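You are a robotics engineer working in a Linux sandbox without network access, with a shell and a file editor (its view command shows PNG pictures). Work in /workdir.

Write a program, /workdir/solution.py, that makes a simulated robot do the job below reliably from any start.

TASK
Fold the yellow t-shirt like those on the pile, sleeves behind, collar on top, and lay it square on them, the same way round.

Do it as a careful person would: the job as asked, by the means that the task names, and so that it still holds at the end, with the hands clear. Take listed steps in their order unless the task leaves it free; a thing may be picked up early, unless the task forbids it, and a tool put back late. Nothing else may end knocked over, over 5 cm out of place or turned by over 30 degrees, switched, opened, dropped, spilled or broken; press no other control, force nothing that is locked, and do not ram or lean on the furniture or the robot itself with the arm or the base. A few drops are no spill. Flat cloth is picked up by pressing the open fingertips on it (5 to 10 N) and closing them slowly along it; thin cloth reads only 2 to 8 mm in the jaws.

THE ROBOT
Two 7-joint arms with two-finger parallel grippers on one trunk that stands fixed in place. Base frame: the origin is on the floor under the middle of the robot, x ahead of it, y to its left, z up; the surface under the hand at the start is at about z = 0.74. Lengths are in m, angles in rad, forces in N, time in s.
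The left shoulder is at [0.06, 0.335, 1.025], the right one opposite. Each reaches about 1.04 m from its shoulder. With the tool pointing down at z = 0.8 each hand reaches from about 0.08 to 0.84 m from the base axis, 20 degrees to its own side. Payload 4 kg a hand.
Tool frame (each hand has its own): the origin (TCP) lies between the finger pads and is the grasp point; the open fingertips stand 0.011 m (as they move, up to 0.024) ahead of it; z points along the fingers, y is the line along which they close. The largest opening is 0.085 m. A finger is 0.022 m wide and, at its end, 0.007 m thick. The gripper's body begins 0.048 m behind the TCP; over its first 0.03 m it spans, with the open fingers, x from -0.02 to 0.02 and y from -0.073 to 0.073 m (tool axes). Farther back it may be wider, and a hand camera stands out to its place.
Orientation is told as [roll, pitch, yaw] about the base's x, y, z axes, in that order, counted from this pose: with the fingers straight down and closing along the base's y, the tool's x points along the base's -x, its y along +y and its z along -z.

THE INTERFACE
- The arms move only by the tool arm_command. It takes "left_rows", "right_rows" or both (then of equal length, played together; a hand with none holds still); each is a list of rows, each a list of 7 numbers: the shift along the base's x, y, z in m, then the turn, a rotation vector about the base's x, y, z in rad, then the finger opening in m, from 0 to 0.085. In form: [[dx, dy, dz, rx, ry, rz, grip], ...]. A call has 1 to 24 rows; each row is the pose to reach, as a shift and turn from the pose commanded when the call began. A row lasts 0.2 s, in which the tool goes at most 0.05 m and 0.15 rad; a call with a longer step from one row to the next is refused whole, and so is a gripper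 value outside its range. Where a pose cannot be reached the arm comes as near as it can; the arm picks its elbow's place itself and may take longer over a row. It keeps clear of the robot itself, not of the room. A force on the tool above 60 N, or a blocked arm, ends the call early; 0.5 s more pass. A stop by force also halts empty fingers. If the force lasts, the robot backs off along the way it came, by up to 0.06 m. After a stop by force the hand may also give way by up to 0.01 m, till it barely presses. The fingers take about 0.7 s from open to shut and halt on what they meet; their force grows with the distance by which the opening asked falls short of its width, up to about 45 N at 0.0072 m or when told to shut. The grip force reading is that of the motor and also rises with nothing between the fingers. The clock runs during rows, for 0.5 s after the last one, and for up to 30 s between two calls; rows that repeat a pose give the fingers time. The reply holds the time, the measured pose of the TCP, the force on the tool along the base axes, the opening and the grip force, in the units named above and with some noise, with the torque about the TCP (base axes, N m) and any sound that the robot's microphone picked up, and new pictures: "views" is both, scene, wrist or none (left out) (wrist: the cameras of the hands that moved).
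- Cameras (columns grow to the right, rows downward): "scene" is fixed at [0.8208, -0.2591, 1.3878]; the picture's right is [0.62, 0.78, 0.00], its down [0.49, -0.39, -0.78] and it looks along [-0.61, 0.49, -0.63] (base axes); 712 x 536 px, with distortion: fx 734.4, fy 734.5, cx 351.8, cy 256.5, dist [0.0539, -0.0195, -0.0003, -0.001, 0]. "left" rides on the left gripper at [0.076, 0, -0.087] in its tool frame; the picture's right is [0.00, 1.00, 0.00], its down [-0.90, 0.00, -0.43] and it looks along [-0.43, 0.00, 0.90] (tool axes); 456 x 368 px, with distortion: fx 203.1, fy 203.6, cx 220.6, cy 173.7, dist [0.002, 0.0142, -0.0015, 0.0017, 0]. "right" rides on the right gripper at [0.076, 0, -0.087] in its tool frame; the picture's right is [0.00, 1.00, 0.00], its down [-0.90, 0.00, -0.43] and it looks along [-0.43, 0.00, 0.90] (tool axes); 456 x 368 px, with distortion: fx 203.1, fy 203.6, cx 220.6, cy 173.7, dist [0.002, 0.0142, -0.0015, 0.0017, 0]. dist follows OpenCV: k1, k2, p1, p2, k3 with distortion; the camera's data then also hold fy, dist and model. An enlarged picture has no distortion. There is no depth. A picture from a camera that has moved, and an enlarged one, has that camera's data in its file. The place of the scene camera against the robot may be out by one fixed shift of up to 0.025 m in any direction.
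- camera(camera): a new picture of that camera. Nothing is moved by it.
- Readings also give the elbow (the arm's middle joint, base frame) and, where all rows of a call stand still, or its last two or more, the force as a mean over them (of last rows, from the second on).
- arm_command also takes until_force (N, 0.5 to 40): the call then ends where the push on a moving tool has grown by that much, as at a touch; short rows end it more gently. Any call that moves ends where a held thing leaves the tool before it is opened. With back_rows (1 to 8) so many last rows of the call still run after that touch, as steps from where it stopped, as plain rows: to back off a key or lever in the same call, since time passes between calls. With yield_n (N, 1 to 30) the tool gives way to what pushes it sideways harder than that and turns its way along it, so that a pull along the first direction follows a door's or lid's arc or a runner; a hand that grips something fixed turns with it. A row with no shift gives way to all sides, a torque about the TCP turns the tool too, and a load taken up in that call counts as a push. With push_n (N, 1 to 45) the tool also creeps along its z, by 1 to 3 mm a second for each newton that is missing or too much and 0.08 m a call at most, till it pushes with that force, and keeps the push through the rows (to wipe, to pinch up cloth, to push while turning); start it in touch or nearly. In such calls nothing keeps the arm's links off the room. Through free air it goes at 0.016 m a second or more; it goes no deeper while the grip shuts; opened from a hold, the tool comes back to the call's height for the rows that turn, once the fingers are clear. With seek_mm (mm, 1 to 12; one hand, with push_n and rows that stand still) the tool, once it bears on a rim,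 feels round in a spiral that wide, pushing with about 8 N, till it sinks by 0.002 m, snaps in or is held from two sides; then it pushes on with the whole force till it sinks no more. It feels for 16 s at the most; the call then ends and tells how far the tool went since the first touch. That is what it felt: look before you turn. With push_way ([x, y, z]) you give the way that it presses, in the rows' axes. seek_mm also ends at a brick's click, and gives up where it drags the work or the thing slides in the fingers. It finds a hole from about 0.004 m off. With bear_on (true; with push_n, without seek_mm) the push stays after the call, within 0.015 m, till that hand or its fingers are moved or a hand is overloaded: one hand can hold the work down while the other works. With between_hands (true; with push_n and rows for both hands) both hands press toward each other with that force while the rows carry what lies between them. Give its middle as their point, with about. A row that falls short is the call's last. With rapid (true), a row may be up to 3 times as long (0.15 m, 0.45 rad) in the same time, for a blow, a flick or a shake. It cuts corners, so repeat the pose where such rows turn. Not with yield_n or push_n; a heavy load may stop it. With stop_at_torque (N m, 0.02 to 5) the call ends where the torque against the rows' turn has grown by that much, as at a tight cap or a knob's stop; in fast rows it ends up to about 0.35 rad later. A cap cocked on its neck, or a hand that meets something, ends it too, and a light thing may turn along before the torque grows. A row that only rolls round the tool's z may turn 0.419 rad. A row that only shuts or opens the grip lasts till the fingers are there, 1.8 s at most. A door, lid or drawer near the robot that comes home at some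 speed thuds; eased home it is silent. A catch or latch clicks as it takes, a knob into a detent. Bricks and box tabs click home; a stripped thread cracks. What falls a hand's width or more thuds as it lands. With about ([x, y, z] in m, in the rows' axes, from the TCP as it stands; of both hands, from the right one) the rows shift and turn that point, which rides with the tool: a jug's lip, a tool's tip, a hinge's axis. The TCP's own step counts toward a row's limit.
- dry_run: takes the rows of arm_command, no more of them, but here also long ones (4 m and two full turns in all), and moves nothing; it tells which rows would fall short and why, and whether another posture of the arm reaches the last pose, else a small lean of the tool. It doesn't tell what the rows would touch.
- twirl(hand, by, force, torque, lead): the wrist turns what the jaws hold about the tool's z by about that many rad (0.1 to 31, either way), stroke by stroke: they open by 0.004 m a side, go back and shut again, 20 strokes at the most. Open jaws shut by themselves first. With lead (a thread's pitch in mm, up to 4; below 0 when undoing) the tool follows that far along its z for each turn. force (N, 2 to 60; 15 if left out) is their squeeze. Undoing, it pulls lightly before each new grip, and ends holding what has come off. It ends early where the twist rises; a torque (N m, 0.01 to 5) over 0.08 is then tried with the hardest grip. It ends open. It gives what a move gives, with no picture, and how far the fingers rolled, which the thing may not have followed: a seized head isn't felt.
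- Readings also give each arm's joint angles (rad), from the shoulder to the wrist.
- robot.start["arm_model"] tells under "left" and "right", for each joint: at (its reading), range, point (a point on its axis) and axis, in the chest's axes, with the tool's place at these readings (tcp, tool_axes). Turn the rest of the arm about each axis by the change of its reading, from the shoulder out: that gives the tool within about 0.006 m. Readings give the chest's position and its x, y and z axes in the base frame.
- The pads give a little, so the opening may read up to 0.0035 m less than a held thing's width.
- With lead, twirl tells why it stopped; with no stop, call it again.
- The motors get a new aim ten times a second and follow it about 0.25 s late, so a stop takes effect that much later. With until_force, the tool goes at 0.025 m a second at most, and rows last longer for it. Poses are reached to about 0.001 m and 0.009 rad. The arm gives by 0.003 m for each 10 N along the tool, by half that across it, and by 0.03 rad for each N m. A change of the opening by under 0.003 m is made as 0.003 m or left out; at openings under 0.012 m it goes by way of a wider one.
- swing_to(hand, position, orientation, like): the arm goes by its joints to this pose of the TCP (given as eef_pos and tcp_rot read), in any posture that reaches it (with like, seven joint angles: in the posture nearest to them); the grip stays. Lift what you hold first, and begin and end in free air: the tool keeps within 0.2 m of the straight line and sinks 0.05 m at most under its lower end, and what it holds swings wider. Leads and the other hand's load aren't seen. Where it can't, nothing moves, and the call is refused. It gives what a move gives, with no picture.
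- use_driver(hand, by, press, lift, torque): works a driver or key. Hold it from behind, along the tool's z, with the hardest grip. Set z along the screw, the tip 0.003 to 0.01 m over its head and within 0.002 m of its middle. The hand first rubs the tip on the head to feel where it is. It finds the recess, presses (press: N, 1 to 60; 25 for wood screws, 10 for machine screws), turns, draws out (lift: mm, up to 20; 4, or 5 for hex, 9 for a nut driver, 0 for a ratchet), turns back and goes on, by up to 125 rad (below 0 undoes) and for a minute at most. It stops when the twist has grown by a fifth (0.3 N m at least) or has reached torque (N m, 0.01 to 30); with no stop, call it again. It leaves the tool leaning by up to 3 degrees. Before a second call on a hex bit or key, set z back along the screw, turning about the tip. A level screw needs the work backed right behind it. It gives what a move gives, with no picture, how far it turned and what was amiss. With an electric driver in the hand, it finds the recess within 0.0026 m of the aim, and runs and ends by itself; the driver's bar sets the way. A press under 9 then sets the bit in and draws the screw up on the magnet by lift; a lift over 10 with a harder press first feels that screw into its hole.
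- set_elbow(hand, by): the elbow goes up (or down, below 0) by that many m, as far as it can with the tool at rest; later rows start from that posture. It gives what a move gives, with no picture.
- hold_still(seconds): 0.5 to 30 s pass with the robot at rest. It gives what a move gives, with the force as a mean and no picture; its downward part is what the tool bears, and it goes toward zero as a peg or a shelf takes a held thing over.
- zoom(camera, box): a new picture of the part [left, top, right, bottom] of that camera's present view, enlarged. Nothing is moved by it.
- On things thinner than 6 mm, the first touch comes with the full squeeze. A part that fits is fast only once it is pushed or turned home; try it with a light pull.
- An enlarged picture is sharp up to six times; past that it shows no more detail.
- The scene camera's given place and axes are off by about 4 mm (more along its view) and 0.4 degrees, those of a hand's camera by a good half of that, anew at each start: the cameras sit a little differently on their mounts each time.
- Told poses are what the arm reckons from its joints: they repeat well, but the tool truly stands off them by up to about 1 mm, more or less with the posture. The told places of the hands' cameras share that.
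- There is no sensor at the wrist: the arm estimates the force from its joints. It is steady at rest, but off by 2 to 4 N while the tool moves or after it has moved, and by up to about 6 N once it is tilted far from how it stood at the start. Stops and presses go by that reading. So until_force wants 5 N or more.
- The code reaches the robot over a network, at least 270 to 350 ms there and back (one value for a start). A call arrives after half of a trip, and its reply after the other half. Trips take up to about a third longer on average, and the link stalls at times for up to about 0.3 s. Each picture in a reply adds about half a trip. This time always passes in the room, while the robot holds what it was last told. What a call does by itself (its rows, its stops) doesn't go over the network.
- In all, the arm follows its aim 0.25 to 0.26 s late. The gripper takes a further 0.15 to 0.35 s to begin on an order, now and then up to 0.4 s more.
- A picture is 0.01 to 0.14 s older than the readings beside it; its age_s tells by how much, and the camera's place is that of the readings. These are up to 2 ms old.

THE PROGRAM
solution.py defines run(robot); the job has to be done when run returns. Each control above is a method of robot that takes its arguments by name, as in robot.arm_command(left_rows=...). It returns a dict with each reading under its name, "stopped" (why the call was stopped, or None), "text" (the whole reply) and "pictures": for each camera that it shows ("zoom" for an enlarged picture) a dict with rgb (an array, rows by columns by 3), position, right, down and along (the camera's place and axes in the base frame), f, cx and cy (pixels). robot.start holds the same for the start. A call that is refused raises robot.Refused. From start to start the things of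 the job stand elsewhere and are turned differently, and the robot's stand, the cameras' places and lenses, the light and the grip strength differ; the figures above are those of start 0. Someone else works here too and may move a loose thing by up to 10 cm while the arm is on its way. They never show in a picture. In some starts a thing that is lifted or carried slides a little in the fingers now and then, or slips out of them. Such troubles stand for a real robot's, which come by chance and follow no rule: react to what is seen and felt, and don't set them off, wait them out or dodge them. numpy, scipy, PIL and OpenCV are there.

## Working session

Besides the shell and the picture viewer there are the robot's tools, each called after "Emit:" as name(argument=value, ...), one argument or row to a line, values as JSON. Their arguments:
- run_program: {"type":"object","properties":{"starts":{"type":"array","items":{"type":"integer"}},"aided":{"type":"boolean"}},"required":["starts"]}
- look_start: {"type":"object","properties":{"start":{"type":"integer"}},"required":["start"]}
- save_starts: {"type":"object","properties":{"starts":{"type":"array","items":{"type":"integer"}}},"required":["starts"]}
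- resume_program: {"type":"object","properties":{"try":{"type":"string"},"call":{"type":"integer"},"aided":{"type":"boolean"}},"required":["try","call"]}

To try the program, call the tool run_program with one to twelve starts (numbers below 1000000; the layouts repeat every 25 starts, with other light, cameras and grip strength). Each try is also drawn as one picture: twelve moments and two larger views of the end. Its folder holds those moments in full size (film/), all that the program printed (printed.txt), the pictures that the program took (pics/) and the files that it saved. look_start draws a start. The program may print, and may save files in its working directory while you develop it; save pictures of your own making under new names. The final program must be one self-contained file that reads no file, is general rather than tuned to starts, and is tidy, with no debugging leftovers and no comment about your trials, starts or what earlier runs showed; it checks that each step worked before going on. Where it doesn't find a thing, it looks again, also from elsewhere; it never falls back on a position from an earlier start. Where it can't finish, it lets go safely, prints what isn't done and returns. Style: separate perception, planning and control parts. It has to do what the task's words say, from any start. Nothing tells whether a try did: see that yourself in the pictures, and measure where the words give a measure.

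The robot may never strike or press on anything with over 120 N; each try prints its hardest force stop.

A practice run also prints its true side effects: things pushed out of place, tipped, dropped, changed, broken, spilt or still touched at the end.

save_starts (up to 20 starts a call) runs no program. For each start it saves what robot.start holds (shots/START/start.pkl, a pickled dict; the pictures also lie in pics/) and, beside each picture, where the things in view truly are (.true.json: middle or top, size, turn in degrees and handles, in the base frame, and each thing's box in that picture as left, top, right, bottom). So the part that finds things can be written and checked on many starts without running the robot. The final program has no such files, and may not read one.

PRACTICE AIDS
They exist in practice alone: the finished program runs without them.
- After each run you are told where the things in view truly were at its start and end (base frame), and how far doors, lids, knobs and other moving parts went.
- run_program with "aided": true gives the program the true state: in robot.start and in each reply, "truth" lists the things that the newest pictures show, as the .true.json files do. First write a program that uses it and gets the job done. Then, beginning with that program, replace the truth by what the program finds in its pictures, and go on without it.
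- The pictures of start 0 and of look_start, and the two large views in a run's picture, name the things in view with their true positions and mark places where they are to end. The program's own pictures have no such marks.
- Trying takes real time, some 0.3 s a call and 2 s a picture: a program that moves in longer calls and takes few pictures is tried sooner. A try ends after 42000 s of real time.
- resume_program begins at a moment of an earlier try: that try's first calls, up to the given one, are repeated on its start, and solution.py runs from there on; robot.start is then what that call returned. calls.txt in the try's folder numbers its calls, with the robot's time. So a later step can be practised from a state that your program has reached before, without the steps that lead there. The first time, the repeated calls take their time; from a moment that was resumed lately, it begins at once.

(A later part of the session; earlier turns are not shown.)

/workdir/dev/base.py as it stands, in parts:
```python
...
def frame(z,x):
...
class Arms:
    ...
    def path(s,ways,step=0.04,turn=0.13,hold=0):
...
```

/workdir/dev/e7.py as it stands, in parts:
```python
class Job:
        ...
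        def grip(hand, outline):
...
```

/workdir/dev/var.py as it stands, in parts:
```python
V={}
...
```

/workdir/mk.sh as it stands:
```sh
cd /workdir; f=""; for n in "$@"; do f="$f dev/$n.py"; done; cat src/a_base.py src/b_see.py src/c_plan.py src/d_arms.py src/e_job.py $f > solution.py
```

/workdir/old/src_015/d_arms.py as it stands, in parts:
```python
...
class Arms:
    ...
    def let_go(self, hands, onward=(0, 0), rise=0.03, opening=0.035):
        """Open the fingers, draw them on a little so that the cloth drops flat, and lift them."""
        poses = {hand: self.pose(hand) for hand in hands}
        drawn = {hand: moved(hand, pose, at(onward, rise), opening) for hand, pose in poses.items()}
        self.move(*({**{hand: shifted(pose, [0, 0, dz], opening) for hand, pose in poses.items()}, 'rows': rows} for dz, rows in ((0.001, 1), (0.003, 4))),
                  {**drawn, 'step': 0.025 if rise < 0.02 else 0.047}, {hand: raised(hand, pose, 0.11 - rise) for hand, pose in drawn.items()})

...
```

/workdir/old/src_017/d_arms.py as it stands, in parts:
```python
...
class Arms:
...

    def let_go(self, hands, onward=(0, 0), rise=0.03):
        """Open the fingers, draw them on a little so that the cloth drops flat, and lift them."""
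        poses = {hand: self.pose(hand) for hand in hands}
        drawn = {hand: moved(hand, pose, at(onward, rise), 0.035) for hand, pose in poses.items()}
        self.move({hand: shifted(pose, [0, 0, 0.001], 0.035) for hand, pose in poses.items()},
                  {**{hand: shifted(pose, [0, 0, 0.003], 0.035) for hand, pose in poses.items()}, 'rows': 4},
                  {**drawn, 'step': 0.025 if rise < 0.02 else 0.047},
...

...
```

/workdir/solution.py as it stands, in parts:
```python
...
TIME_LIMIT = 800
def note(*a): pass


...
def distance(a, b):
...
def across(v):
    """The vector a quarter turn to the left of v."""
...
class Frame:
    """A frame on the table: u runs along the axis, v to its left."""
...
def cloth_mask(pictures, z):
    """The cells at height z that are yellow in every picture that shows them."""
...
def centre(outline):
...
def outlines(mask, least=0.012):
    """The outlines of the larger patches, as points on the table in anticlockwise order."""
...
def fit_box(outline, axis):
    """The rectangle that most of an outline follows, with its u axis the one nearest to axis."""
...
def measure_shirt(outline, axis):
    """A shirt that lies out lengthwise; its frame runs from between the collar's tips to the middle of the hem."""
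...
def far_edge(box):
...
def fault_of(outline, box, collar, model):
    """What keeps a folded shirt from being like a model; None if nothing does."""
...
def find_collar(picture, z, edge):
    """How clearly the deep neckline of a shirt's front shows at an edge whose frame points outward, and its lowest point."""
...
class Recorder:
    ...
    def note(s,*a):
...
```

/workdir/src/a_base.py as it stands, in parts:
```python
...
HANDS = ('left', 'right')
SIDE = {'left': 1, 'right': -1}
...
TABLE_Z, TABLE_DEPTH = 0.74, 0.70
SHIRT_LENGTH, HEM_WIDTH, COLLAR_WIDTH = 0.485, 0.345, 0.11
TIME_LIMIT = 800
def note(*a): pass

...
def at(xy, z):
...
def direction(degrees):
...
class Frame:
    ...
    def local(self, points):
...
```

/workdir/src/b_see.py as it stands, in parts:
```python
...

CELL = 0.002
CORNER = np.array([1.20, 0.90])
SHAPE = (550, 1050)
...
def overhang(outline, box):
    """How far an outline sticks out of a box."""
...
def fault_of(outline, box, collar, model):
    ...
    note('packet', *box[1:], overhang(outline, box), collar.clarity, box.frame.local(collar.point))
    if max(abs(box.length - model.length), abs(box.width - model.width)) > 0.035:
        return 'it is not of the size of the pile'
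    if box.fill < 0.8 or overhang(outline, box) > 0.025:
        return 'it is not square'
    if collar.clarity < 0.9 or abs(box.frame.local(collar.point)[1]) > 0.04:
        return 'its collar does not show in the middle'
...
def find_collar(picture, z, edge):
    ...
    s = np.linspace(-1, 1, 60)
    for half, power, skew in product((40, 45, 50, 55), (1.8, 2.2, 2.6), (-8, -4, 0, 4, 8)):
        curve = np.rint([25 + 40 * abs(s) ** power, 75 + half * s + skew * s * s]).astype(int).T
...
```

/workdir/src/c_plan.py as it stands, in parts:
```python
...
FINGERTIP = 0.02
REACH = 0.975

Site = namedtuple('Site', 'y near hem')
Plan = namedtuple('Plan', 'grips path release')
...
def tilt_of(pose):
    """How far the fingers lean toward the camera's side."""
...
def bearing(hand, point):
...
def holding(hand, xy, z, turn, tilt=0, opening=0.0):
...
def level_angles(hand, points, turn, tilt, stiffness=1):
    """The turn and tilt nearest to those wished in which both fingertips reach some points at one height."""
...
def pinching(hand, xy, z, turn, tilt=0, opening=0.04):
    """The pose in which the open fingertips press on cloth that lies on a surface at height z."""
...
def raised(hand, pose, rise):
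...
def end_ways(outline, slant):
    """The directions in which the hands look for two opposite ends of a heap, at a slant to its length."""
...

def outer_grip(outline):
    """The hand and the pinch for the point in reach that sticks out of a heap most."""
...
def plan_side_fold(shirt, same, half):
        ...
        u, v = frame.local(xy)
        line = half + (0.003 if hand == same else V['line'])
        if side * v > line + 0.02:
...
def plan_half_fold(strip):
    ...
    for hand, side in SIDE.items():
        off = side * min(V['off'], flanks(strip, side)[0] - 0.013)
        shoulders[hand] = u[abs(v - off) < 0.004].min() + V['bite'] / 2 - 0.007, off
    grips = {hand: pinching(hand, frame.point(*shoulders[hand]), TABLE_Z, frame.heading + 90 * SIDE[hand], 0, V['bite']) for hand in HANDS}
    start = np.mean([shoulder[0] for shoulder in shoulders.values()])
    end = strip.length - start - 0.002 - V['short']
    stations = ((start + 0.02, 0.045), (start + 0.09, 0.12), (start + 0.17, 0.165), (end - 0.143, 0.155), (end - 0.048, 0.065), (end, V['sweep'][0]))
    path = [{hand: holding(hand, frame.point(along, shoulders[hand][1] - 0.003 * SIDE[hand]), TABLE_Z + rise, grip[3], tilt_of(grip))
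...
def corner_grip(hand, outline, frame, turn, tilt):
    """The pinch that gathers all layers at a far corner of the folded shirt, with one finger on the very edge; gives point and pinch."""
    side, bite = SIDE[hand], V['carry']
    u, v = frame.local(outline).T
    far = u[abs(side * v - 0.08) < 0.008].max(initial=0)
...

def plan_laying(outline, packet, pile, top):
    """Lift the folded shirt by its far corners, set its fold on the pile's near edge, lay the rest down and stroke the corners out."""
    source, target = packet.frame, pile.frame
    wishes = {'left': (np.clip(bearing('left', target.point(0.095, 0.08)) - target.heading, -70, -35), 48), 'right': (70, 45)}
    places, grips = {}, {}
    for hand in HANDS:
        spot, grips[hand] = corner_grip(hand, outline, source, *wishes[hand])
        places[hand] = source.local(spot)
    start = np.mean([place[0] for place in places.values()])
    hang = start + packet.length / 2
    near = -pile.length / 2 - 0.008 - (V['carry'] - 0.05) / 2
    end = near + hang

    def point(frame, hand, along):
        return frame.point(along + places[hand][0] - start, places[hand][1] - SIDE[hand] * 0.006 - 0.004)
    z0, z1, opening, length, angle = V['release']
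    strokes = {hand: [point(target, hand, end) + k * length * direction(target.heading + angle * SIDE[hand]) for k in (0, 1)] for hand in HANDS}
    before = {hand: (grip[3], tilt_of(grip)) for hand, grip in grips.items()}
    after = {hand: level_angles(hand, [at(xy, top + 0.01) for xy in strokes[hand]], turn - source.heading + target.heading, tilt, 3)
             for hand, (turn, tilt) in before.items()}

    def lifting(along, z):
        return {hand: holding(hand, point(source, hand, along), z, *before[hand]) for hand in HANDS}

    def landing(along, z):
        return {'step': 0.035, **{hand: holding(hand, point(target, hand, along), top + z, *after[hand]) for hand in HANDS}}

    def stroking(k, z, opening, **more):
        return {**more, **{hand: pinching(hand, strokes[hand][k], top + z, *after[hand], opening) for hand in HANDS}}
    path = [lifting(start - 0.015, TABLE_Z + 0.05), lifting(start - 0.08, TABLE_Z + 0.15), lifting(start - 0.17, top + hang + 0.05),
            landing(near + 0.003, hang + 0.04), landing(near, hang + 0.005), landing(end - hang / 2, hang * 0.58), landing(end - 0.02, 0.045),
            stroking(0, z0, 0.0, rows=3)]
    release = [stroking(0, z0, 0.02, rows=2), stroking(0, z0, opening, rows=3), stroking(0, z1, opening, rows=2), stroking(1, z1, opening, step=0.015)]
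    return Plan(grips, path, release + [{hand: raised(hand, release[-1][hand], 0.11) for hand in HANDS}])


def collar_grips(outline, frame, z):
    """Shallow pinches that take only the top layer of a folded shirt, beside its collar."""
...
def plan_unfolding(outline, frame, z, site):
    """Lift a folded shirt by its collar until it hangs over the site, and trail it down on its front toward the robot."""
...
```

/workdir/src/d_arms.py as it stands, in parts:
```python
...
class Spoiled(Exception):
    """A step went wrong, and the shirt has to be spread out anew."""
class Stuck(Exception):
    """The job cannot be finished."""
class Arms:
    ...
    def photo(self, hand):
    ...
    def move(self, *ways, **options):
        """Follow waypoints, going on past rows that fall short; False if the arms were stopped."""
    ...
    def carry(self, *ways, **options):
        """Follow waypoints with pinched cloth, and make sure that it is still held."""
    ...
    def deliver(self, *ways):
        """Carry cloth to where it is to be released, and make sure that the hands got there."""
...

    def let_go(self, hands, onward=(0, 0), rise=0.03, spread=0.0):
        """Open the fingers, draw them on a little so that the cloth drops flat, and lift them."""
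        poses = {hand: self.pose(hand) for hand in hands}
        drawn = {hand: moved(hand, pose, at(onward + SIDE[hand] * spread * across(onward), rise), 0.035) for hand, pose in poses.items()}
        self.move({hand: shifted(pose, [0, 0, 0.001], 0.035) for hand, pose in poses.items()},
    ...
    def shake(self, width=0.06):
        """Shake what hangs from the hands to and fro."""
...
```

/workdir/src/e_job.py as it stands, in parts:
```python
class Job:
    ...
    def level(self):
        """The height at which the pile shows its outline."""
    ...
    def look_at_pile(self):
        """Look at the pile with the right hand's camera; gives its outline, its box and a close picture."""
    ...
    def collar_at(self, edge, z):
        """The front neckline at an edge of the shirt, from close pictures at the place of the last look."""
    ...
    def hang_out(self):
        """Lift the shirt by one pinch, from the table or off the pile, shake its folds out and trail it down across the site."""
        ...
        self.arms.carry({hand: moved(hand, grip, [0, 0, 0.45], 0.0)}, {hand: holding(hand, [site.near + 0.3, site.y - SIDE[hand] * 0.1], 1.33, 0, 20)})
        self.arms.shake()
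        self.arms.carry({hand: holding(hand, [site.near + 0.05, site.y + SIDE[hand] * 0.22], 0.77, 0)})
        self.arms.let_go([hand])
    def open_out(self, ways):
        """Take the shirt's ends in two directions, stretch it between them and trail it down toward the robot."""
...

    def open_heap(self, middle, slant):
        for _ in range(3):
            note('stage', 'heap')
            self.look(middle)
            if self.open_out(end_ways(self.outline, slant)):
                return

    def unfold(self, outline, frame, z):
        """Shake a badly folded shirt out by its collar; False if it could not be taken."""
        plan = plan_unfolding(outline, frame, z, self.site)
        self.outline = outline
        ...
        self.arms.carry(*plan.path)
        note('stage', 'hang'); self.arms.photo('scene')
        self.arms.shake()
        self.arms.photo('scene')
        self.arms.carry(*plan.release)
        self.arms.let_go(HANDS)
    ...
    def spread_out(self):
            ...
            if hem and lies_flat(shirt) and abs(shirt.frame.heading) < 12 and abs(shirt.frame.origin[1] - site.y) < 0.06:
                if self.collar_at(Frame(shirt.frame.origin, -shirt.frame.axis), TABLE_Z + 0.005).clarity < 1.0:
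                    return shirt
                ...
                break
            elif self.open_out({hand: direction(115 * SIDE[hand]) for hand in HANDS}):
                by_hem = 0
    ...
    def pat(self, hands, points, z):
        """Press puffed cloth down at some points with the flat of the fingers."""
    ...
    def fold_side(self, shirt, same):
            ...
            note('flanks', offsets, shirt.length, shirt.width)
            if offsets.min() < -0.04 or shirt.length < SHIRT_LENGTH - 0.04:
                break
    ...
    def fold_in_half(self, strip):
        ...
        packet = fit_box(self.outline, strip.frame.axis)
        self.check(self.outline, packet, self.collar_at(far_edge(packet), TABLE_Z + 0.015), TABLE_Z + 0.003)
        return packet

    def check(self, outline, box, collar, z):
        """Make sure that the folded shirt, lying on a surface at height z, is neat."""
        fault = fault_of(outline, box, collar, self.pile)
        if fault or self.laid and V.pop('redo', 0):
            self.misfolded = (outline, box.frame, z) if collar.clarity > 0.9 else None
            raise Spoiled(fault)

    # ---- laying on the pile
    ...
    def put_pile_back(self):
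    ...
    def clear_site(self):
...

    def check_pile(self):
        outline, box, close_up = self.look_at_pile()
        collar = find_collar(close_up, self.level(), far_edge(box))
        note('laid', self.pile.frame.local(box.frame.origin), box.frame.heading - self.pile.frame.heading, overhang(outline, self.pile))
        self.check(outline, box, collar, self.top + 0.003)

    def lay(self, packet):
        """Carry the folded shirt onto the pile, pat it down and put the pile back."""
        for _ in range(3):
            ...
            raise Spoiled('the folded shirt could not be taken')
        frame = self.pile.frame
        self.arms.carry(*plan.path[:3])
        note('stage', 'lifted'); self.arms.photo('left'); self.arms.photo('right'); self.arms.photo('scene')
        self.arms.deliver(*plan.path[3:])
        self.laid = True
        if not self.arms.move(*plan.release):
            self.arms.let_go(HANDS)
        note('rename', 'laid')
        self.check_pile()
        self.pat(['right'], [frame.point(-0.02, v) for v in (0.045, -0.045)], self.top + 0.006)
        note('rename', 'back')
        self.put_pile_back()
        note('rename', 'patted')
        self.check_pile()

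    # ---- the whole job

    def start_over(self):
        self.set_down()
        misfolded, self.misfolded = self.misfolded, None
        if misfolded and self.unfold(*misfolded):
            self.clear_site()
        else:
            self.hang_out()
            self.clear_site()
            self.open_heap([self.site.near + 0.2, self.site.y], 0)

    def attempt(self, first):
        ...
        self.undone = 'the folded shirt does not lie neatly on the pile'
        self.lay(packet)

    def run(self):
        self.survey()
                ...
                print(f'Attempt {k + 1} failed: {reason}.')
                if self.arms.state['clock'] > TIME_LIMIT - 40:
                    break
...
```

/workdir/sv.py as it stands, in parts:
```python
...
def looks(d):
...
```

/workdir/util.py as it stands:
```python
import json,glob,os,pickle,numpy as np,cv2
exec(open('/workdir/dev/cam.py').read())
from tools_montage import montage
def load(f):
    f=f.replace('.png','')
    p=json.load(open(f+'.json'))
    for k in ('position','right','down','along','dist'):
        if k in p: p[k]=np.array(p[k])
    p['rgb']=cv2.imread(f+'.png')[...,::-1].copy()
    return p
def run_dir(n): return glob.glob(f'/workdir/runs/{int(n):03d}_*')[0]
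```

View /workdir/runs/027_start919/film.png

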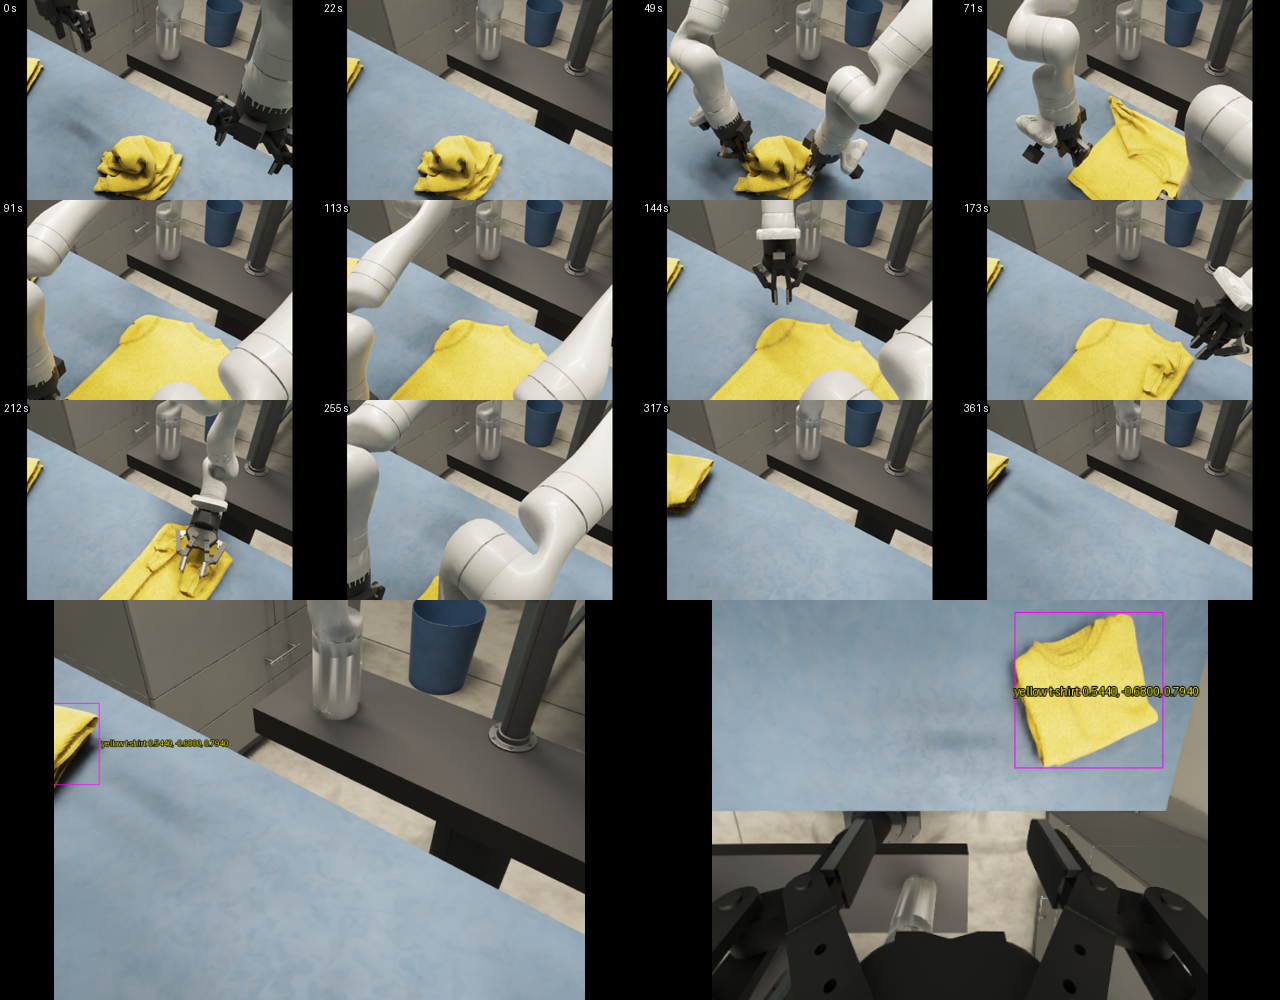

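```bash
cd /workdir && cp -r src old/src_027 && python - <<'E'
import re
def sub(f,a,b,n=1):
    t=open('src/'+f).read(); assert t.count(a)>=1,(f,a); assert n==0 or t.count(a)==n,(f,a,t.count(a)); open('src/'+f,'w').write(t.replace(a,b))
sub('a_base.py','TIME_LIMIT = 800\n','LAST_ATTEMPT, TIME_LIMIT = 620, 1050\n')
# perception
sub('b_see.py','product((40, 45, 50, 55),','product((40, 45, 50, 55, 60),')
sub('b_see.py','''    if max(abs(box.length - model.length), abs(box.width - model.width)) > 0.035:
        return 'it is not of the size of the pile'
    if box.fill < 0.8 or overhang(outline, box) > 0.025:
        return 'it is not square'
    if collar.clarity < 0.9 or abs(box.frame.local(collar.point)[1]) > 0.04:''','''    if not all(-0.025 < excess < 0.038 for excess in (box.length - model.length, box.width - model.width)):
        return 'it is not of the size of the pile'
    if box.fill < 0.82 or overhang(outline, box) > 0.02:
        return 'it is not square'
    if collar.clarity < 0.9 or abs(box.frame.local(collar.point)[1]) > 0.033:''')
# planning
sub('c_plan.py',"REACH = 0.975\n","REACH = 0.975\nSHOULDER_BITE, CORNER_BITE = 0.04, 0.058\n")
sub('c_plan.py',"line = half + (0.003 if hand == same else V['line'])","line = half + (0.004 if hand == same else 0.0155 - 0.0025 * side)")
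sub('c_plan.py',"min(V['off'], ","min(0.088, ")
sub('c_plan.py',"V['bite']","SHOULDER_BITE",0)
sub('c_plan.py'," - 0.002 - V['short']"," - 0.012")
sub('c_plan.py',"(end, V['sweep'][0])","(end, 0.023)")
sub('c_plan.py',"    side, bite = SIDE[hand], V['carry']\n","    side, bite = SIDE[hand], CORNER_BITE\n")
t=open('src/c_plan.py').read()
a=t.index("def plan_laying"); b=t.index("def collar_grips")
t=t[:a]+'''def plan_laying(outline, packet, pile, top):
    """Lift the folded shirt by its far corners, set its fold on the pile's near edge, lay the rest down and stroke the corners out."""
    source, target = packet.frame, pile.frame
    wishes = {'left': (np.clip(bearing('left', target.point(0.095, 0.08)) - target.heading, -70, -35), 48), 'right': (70, 45)}
    places, grips = {}, {}
    for hand in HANDS:
        spot, grips[hand] = corner_grip(hand, outline, source, *wishes[hand])
        places[hand] = source.local(spot)
    start = np.mean([place[0] for place in places.values()])
    hang = start + packet.length / 2
    near = -pile.length / 2 - 0.012
    end = near + hang

    def point(frame, hand, along, rise=0.0):
        """Where a hand holds the shirt; what it has gripped farther out than the other, it holds higher as the shirt rises."""
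        upright, ahead = min(rise / hang, 1), places[hand][0] - start
        aside = places[hand][1] - 0.006 * SIDE[hand] - 0.0055 + 0.00025 * frame.heading
        return frame.point(along + (1 - upright) * ahead, aside), rise + upright * (ahead - 0.0035 * SIDE[hand])
    strokes = {hand: [point(target, hand, end)[0] + length * direction(target.heading + 45 * SIDE[hand]) for length in (0, 0.048)] for hand in HANDS}
    before = {hand: (grip[3], tilt_of(grip)) for hand, grip in grips.items()}
    after = {hand: level_angles(hand, [at(xy, top + 0.01) for xy in strokes[hand]], turn - source.heading + target.heading, tilt, 3)
             for hand, (turn, tilt) in before.items()}

    def both(frame, z, angles, along, rise):
        points = {hand: point(frame, hand, along, rise) for hand in HANDS}
        return {hand: holding(hand, xy, z + height, *angles[hand]) for hand, (xy, height) in points.items()}

    def stroking(k, opening, **more):
        return {**more, **{hand: pinching(hand, strokes[hand][k], top + 0.01, *after[hand], opening) for hand in HANDS}}
    lifting = [both(source, TABLE_Z, before, start - back, rise) for back, rise in ((0.015, 0.05), (0.08, 0.15), (0.17, top - TABLE_Z + hang + 0.05))]
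    landing = [{'step': 0.035, **both(target, top, after, along, rise)}
               for along, rise in ((near + 0.003, hang + 0.04), (near, hang + 0.005), (end - hang / 2, hang * 0.58), (end - 0.02, 0.045))]
    release = [stroking(0, 0.02, rows=2), stroking(0, 0.038, rows=5), stroking(1, 0.038, step=0.015)]
    return Plan(grips, [*lifting, *landing, stroking(0, 0.0, rows=3)], release + [{hand: raised(hand, release[-1][hand], 0.11) for hand in HANDS}])


'''+t[b:]
t=t.replace('''def outer_grip(outline):''','''def sleeve_ways(outline):
    """The directions in which the sleeves stand out of a shirt that lies with its collar toward the robot."""
    return {hand: direction(112 * side) for hand, side in SIDE.items()}


def outer_grip(outline):''')
open('src/c_plan.py','w').write(t)
E
grep -n "V\[\|V\.pop" src/*.py
```

```text
src/e_job.py:320:        self.arms.let_go(HANDS, V['sweep'][1] * strip.frame.axis, 0.0, V['sweep'][2])
src/e_job.py:330:        if fault or self.laid and V.pop('redo', 0):
src/e_job.py:378:            if self.take(plan.grips, V['least']):
```

```bash
cd /workdir && python - <<'E'
def sub(f,a,b,n=1):
    t=open('src/'+f).read(); assert t.count(a)>=1,(f,a); assert n==0 or t.count(a)==n,(f,a,t.count(a)); open('src/'+f,'w').write(t.replace(a,b))
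sub('c_plan.py','''def sleeve_ways(outline):
    """The directions in which the sleeves stand out of a shirt that lies with its collar toward the robot."""
    return {hand: direction(112 * side) for hand, side in SIDE.items()}


''','')
sub('c_plan.py',"SHOULDER_BITE, CORNER_BITE = 0.04, 0.058\n","SHOULDER_BITE, CORNER_BITE = 0.04, 0.058\nSLEEVE_WAYS = {hand: direction(112 * side) for hand, side in SIDE.items()}\n")
sub('d_arms.py',"def let_go(self, hands, onward=(0, 0), rise=0.03, spread=0.0):","def let_go(self, hands, onward=(0, 0), rise=0.03):")
sub('d_arms.py',"at(onward + SIDE[hand] * spread * across(onward), rise)","at(onward, rise)")
e='e_job.py'
sub(e,"V['sweep'][1] * strip.frame.axis, 0.0, V['sweep'][2])","0.045 * strip.frame.axis, 0.0)")
sub(e,"V['least']","4.5")
sub(e,'''    def open_heap(self, middle, slant):
''','''    def open_heap(self, middle, slant=None):
        """Open a heap by its ends, at a slant to its length; with no slant, a bundle by its sleeves."""
''')
sub(e,"self.open_out(end_ways(self.outline, slant)):","self.open_out(SLEEVE_WAYS if slant is None else end_ways(self.outline, slant)):")
sub(e,"self.open_out({hand: direction(115 * SIDE[hand]) for hand in HANDS})","self.open_out(SLEEVE_WAYS)")
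sub(e,'''        note('stage', 'hang'); self.arms.photo('scene')
        self.arms.shake()
        self.arms.photo('scene')
''','''        self.arms.shake()
''')
sub(e,"offsets.min() < -0.04 or","offsets.min() < -0.06 or")
sub(e,'''        self.check(self.outline, packet, self.collar_at(far_edge(packet), TABLE_Z + 0.015), TABLE_Z + 0.003)
        return packet

    def check(self, outline, box, collar, z):
        """Make sure that the folded shirt, lying on a surface at height z, is neat."""
        fault = fault_of(outline, box, collar, self.pile)
        if fault or self.laid and V.pop('redo', 0):
            self.misfolded = (outline, box.frame, z) if collar.clarity > 0.9 else None
            raise Spoiled(fault)
''','''        self.judge(self.outline, packet, self.collar_at(far_edge(packet), TABLE_Z + 0.015))
        return packet

    def judge(self, outline, box, collar):
        """Have a badly folded or laid shirt done again; if it is too late for that, give its fault."""
        fault = fault_of(outline, box, collar, self.pile)
        if self.laid and overhang(outline, self.pile) > 0.038:
            fault = 'it does not lie square on the pile'
        if fault and self.arms.state['clock'] < LAST_ATTEMPT:
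            frame = Frame(box.frame.point(0, box.frame.local(collar.point)[1]), box.frame.axis)
            self.misfolded = (outline, frame) if collar.clarity > 0.9 else None
            raise Spoiled(fault)
        return fault
''')
sub(e,'''    def unfold(self, outline, frame, z):
        """Shake a badly folded shirt out by its collar; False if it could not be taken."""
        plan = plan_unfolding(outline, frame, z, self.site)''','''    def unfold(self, outline, frame):
        """Shake a badly folded shirt out by its collar; False if it could not be taken."""
        plan = plan_unfolding(outline, frame, (self.top if self.laid else TABLE_Z) + 0.003, self.site)''')
sub(e,'''    def check_pile(self):
        outline, box, close_up = self.look_at_pile()
        collar = find_collar(close_up, self.level(), far_edge(box))
        note('laid', self.pile.frame.local(box.frame.origin), box.frame.heading - self.pile.frame.heading, overhang(outline, self.pile))
        self.check(outline, box, collar, self.top + 0.003)

    def lay(self, packet):
        """Carry the folded shirt onto the pile, pat it down and put the pile back."""''','''    def look_at_laid(self):
        """The outline, the box and the collar of the shirt on top of the pile."""
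        outline, box, close_up = self.look_at_pile()
        note('laid', self.pile.frame.local(box.frame.origin), box.frame.heading - self.pile.frame.heading, overhang(outline, self.pile))
        return outline, box, find_collar(close_up, self.level(), far_edge(box))

    def lay(self, packet):
        """Carry the folded shirt onto the pile; gives the fault that it is left with, if any."""''')
t=open('src/'+e).read()
a=t.index("        frame = self.pile.frame\n        self.arms.carry(*plan.path[:3])"); b=t.index("    # ---- the whole job")
t=t[:a]+'''        note('stage', 'lifted')
        self.arms.carry(*plan.path[:4])
        self.arms.deliver(*plan.path[4:])
        self.laid = True
        if not self.arms.move(*plan.release):
            self.arms.let_go(HANDS)
        note('rename', 'laid')
        return self.judge(*self.look_at_laid())

    def finish(self):
        """Pat the laid shirt down and put the pile back; gives the fault that a last look shows, if any."""
        self.pat(['right'], [self.pile.frame.point(-0.02, v) for v in (0.045, -0.045)], self.top + 0.006)
        note('rename', 'back')
        self.put_pile_back()
        note('rename', 'patted')
        if self.home is not None and distance(self.home, self.pile.frame.origin) > 0.045:
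            return 'the pile is not back in its place'
        return fault_of(*self.look_at_laid(), self.pile)

'''+t[b:]
open('src/'+e,'w').write(t)
sub(e,'''        if misfolded and self.unfold(*misfolded):
            self.clear_site()
        else:
            self.hang_out()
            self.clear_site()
            self.open_heap([self.site.near + 0.2, self.site.y], 0)
''','''        unfolded = misfolded and self.unfold(*misfolded)
        if not unfolded:
            self.hang_out()
        self.clear_site()
        self.open_heap([self.site.near + 0.2, self.site.y], None if unfolded else 0)
''')
sub(e,'''        self.lay(packet)

''','''        faults = [self.lay(packet), self.finish()]
        if any(faults):
            raise Stuck(faults[0] or faults[1])

''')
sub(e,"if self.arms.state['clock'] > TIME_LIMIT - 40:","if self.arms.state['clock'] > LAST_ATTEMPT:")
E
cat > dev/plain.py <<'E'
def choose(rec): pass
class End(BaseException): pass
E
cat > mkfinal.py <<'E'
"""the final program: the sources without their logging lines"""
import re,sys
t=''.join(open(f'/workdir/src/{n}.py').read() for n in ('a_base','b_see','c_plan','d_arms','e_job'))
t=re.sub(r"^ *note\(.*\)\n","",t,flags=re.M).replace('def note(*a): pass\n','')
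assert 'note(' not in t
open(sys.argv[1] if len(sys.argv)>1 else '/workdir/solution.py','w').write(t)
E
python mkfinal.py tmp/final.py && python -m pyflakes tmp/final.py; sed -i 's/ and S.V.get(.reverse.)/ and 0/' mock.py; sh mk.sh ids plain rec && python mock.py 0 1 3 5 13 16 18
```

```text
fl -0.002 0.001; fl -0.000 0.003; packet 0.23 0.208 0.972 0.001 3.0 [0.042, -0.002]; laid [-0.002, -0.001] 0.0 0.005; packet 0.232 0.211 0.972 0.002 3.0 [0.043, -0.0]; laid [-0.002, -0.001] 0.0 0.005; packet 0.232 0.211 0.972 0.002 3.0 [0.043, -0.0];  clock 195.5
fl -0.002 0.003; fl -0.000 0.002; packet 0.228 0.206 0.984 0.002 3.0 [0.042, -0.001]; laid [-0.002, 0.001] 0.0 0.004; packet 0.232 0.212 0.976 0.001 3.0 [0.043, -0.001]; laid [-0.0, -0.0] 0.0 0.001; packet 0.231 0.211 0.97 0.002 3.0 [0.042, -0.001];  clock 217.1
fl -0.003 0.002; fl -0.001 0.002; packet 0.228 0.207 0.968 0.002 3.0 [0.042, 0.0]; laid [-0.002, 0.001] 0.0 0.004; packet 0.232 0.211 0.968 0.002 3.0 [0.043, -0.002]; laid [0.0, -0.001] 0.0 0.002; packet 0.233 0.212 0.976 0.001 3.0 [0.042, -0.001];  clock 216.0
fl -0.002 0.003; fl -0.001 0.004; packet 0.228 0.208 0.976 0.002 3.0 [0.042, -0.002]; laid [-0.002, -0.001] 0.0 0.003; packet 0.231 0.212 0.974 0.001 3.0 [0.043, -0.001]; laid [-0.002, -0.001] 0.0 0.003; packet 0.231 0.212 0.974 0.001 3.0 [0.044, -0.001];  clock 190.9
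fl -0.002 0.003; fl -0.000 0.002; packet 0.228 0.208 0.979 0.002 3.0 [0.042, -0.002]; laid [-0.001, 0.001] 0.0 0.004; packet 0.232 0.213 0.968 0.002 3.0 [0.042, 0.0]; laid [0.0, -0.0] 0.0 0.002; packet 0.231 0.213 0.972 0.001 3.0 [0.042, 0.0];  clock 219.2
fl -0.001 0.001; fl 0.000 0.003; packet 0.229 0.208 0.977 0.002 3.0 [0.042, -0.002]; laid [-0.001, -0.001] 0.0 0.004; packet 0.231 0.212 0.966 0.002 3.0 [0.043, -0.001]; laid [-0.0, -0.0] 0.0 0.003; packet 0.232 0.212 0.966 0.002 3.0 [0.043, -0.001];  clock 212.2
fl -0.001 0.003; fl 0.001 0.005; packet 0.23 0.207 0.968 0.002 3.0 [0.043, -0.001]; laid [-0.0, 0.0] 0.0 0.002; packet 0.232 0.211 0.971 0.002 3.0 [0.044, 0.003]; laid [-0.001, -0.0] 0.0 0.002; packet 0.232 0.211 0.97 0.002 3.0 [0.043, -0.0];  clock 211.1
python3.13: No module named pyflakes
```

```bash
cd /workdir && python -m py_compile tmp/final.py && cat > ct.py <<'E'
import sys,importlib.util,re
from sv import *
import solution as S
S.note=lambda *a:None
def pic(f):
    p=load(f); return p
for d in sorted(glob.glob(f'runs/{int(sys.argv[1]):03d}_*')):
    line=d[-4:]; seen=set()
    for stage,files in looks(d):
        if stage in seen or stage not in('pile','laid','spread','folded'): continue
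        seen.add(stage)
        raw=[pic(f) for f in files if 'zoom' not in f and 'scene' not in f]; zo=[pic(f) for f in files if 'zoom' in f]
        z={'pile':.777,'laid':.795,'spread':.745,'folded':.75}[stage]
        os_=S.outlines(S.cloth_mask(raw,z)); c=np.mean([p['position'][:2] for p in raw],0)
        o=min(os_,key=lambda o:S.distance(S.centre(o),c))
        if stage=='spread':
            sh=S.measure_shirt(o,(1,0)); line+=' back %.2f'%max(S.find_collar(p,z,S.Frame(sh.frame.origin,-sh.frame.axis)).clarity for p in zo[-2:])
        elif stage=='pile':
            b=S.fit_box(o,(1,0)); line+=' pile '+' '.join('%.2f'%S.find_collar(zo[-1],z,S.far_edge(S.fit_box(o,a))).clarity for a in (b.frame.axis,b.frame.left,-b.frame.axis,-b.frame.left))
        else:
            b=S.fit_box(o,(1,0)); k=max((S.find_collar(p,z+.005*(stage=='folded'),S.far_edge(b)) for p in zo[-2:]),key=lambda k:k.clarity); line+=f' {stage} %.2f %s'%(k.clarity,b.frame.local(k.point).round(3))
    print(line)
E
python ct.py 27
```

```text
t901 pile 2.77 0.61 0.66 0.68 back 0.54 folded 2.02 [ 0.052 -0.015] laid 2.01 [ 0.067 -0.01 ]
t902 pile 2.72 0.50 0.56 0.66 back 0.60 folded 2.51 [0.05  0.006] laid 2.51 [0.063 0.017]
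t904 pile 2.68 0.51 0.66 0.73 back 0.47 folded 2.36 [ 0.064 -0.002] laid 2.29 [0.069 0.006]
t905 pile 2.60 0.51 0.68 0.73 back 0.56 folded 2.62 [ 0.053 -0.006] laid 2.58 [ 0.066 -0.002]
t907 pile 2.82 0.51 0.67 0.70 back 0.57 folded 2.50 [ 0.056 -0.008] laid 2.45 [0.06  0.001]
t912 pile 2.76 0.52 0.93 0.76 back 0.49 folded 2.13 [ 0.05 -0.01] laid 2.56 [ 0.068 -0.005]
t913 pile 2.81 0.48 0.62 0.65 back 0.49 folded 2.48 [0.066 0.004] laid 2.48 [ 0.065 -0.019]
t916 pile 2.78 0.56 0.60 0.65 back 0.62 folded 2.70 [ 0.055 -0.013] laid 2.60 [0.07  0.002]
t917 pile 2.79 0.50 0.70 0.77 back 0.55
t918 pile 2.76 0.59 0.67 0.71 back 0.52 folded 2.45 [ 0.047 -0.01 ] laid 1.93 [ 0.06  -0.021]
t919 pile 2.70 0.55 0.77 0.64 back 0.60 folded 2.55 [ 0.066 -0.001] laid 2.59 [0.066 0.005]
t922 pile 2.74 0.53 0.69 0.67 back 0.55 folded 1.82 [ 0.051 -0.006] laid 2.52 [0.068 0.004]
```

```bash
cd /workdir && python - <<'E'
def sub(f,a,b,n=1):
    t=open('src/'+f).read(); assert t.count(a)==n,(f,a,t.count(a)); open('src/'+f,'w').write(t.replace(a,b))
sub('b_see.py',"CELL = 0.002\n","CLEAR_COLLAR = 1.1\nCELL = 0.002\n")
sub('b_see.py',"collar.clarity < 0.9 or","collar.clarity < CLEAR_COLLAR or")
sub('e_job.py',"collar.clarity > 0.9 else","collar.clarity > CLEAR_COLLAR else")
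sub('e_job.py',".clarity < 1.0:",".clarity < CLEAR_COLLAR:")
E
sh mk.sh ids plain rec && python mock.py 8 10 23 && sh mk.sh plain rec && grep -n "IDS\|truth" solution.py | head; df -h /workdir | tail -1
```

```text
fl -0.000 0.001; fl 0.001 0.003; packet 0.228 0.207 0.973 0.002 3.0 [0.043, -0.001]; laid [-0.002, 0.001] 0.0 0.003; packet 0.231 0.211 0.972 0.002 3.0 [0.042, -0.001]; laid [-0.003, 0.001] 0.0 0.003; packet 0.231 0.211 0.971 0.002 3.0 [0.042, -0.001];  clock 193.2
fl -0.000 0.001; fl 0.001 0.003; packet 0.228 0.206 0.973 0.002 3.0 [0.043, -0.001]; laid [-0.001, 0.001] 0.0 0.004; packet 0.232 0.213 0.97 0.002 3.0 [0.042, -0.0]; laid [-0.001, 0.0] 0.0 0.002; packet 0.232 0.212 0.97 0.002 3.0 [0.044, -0.0];  clock 216.0
fl -0.002 0.003; fl -0.000 0.002; packet 0.228 0.208 0.979 0.002 3.0 [0.042, -0.001]; laid [-0.002, 0.001] 0.0 0.003; packet 0.231 0.21 0.971 0.002 3.0 [0.043, -0.0]; laid [-0.002, 0.001] 0.0 0.003; packet 0.231 0.21 0.971 0.002 3.0 [0.043, -0.001];  clock 196.6
1336:        s.f=open('log.txt','w'); s.truth=robot.start.get('truth'); s.clock=0; s.stage='survey'
1348:        return next((t for t in s.truth or [] if t['name']=='yellow t-shirt'),None)
1352:            if r.get('truth') and any(t['name']=='yellow t-shirt' for t in r['truth']): s.truth=r['truth']
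/dev/vda        252G  2.2G   80G   3% /
```

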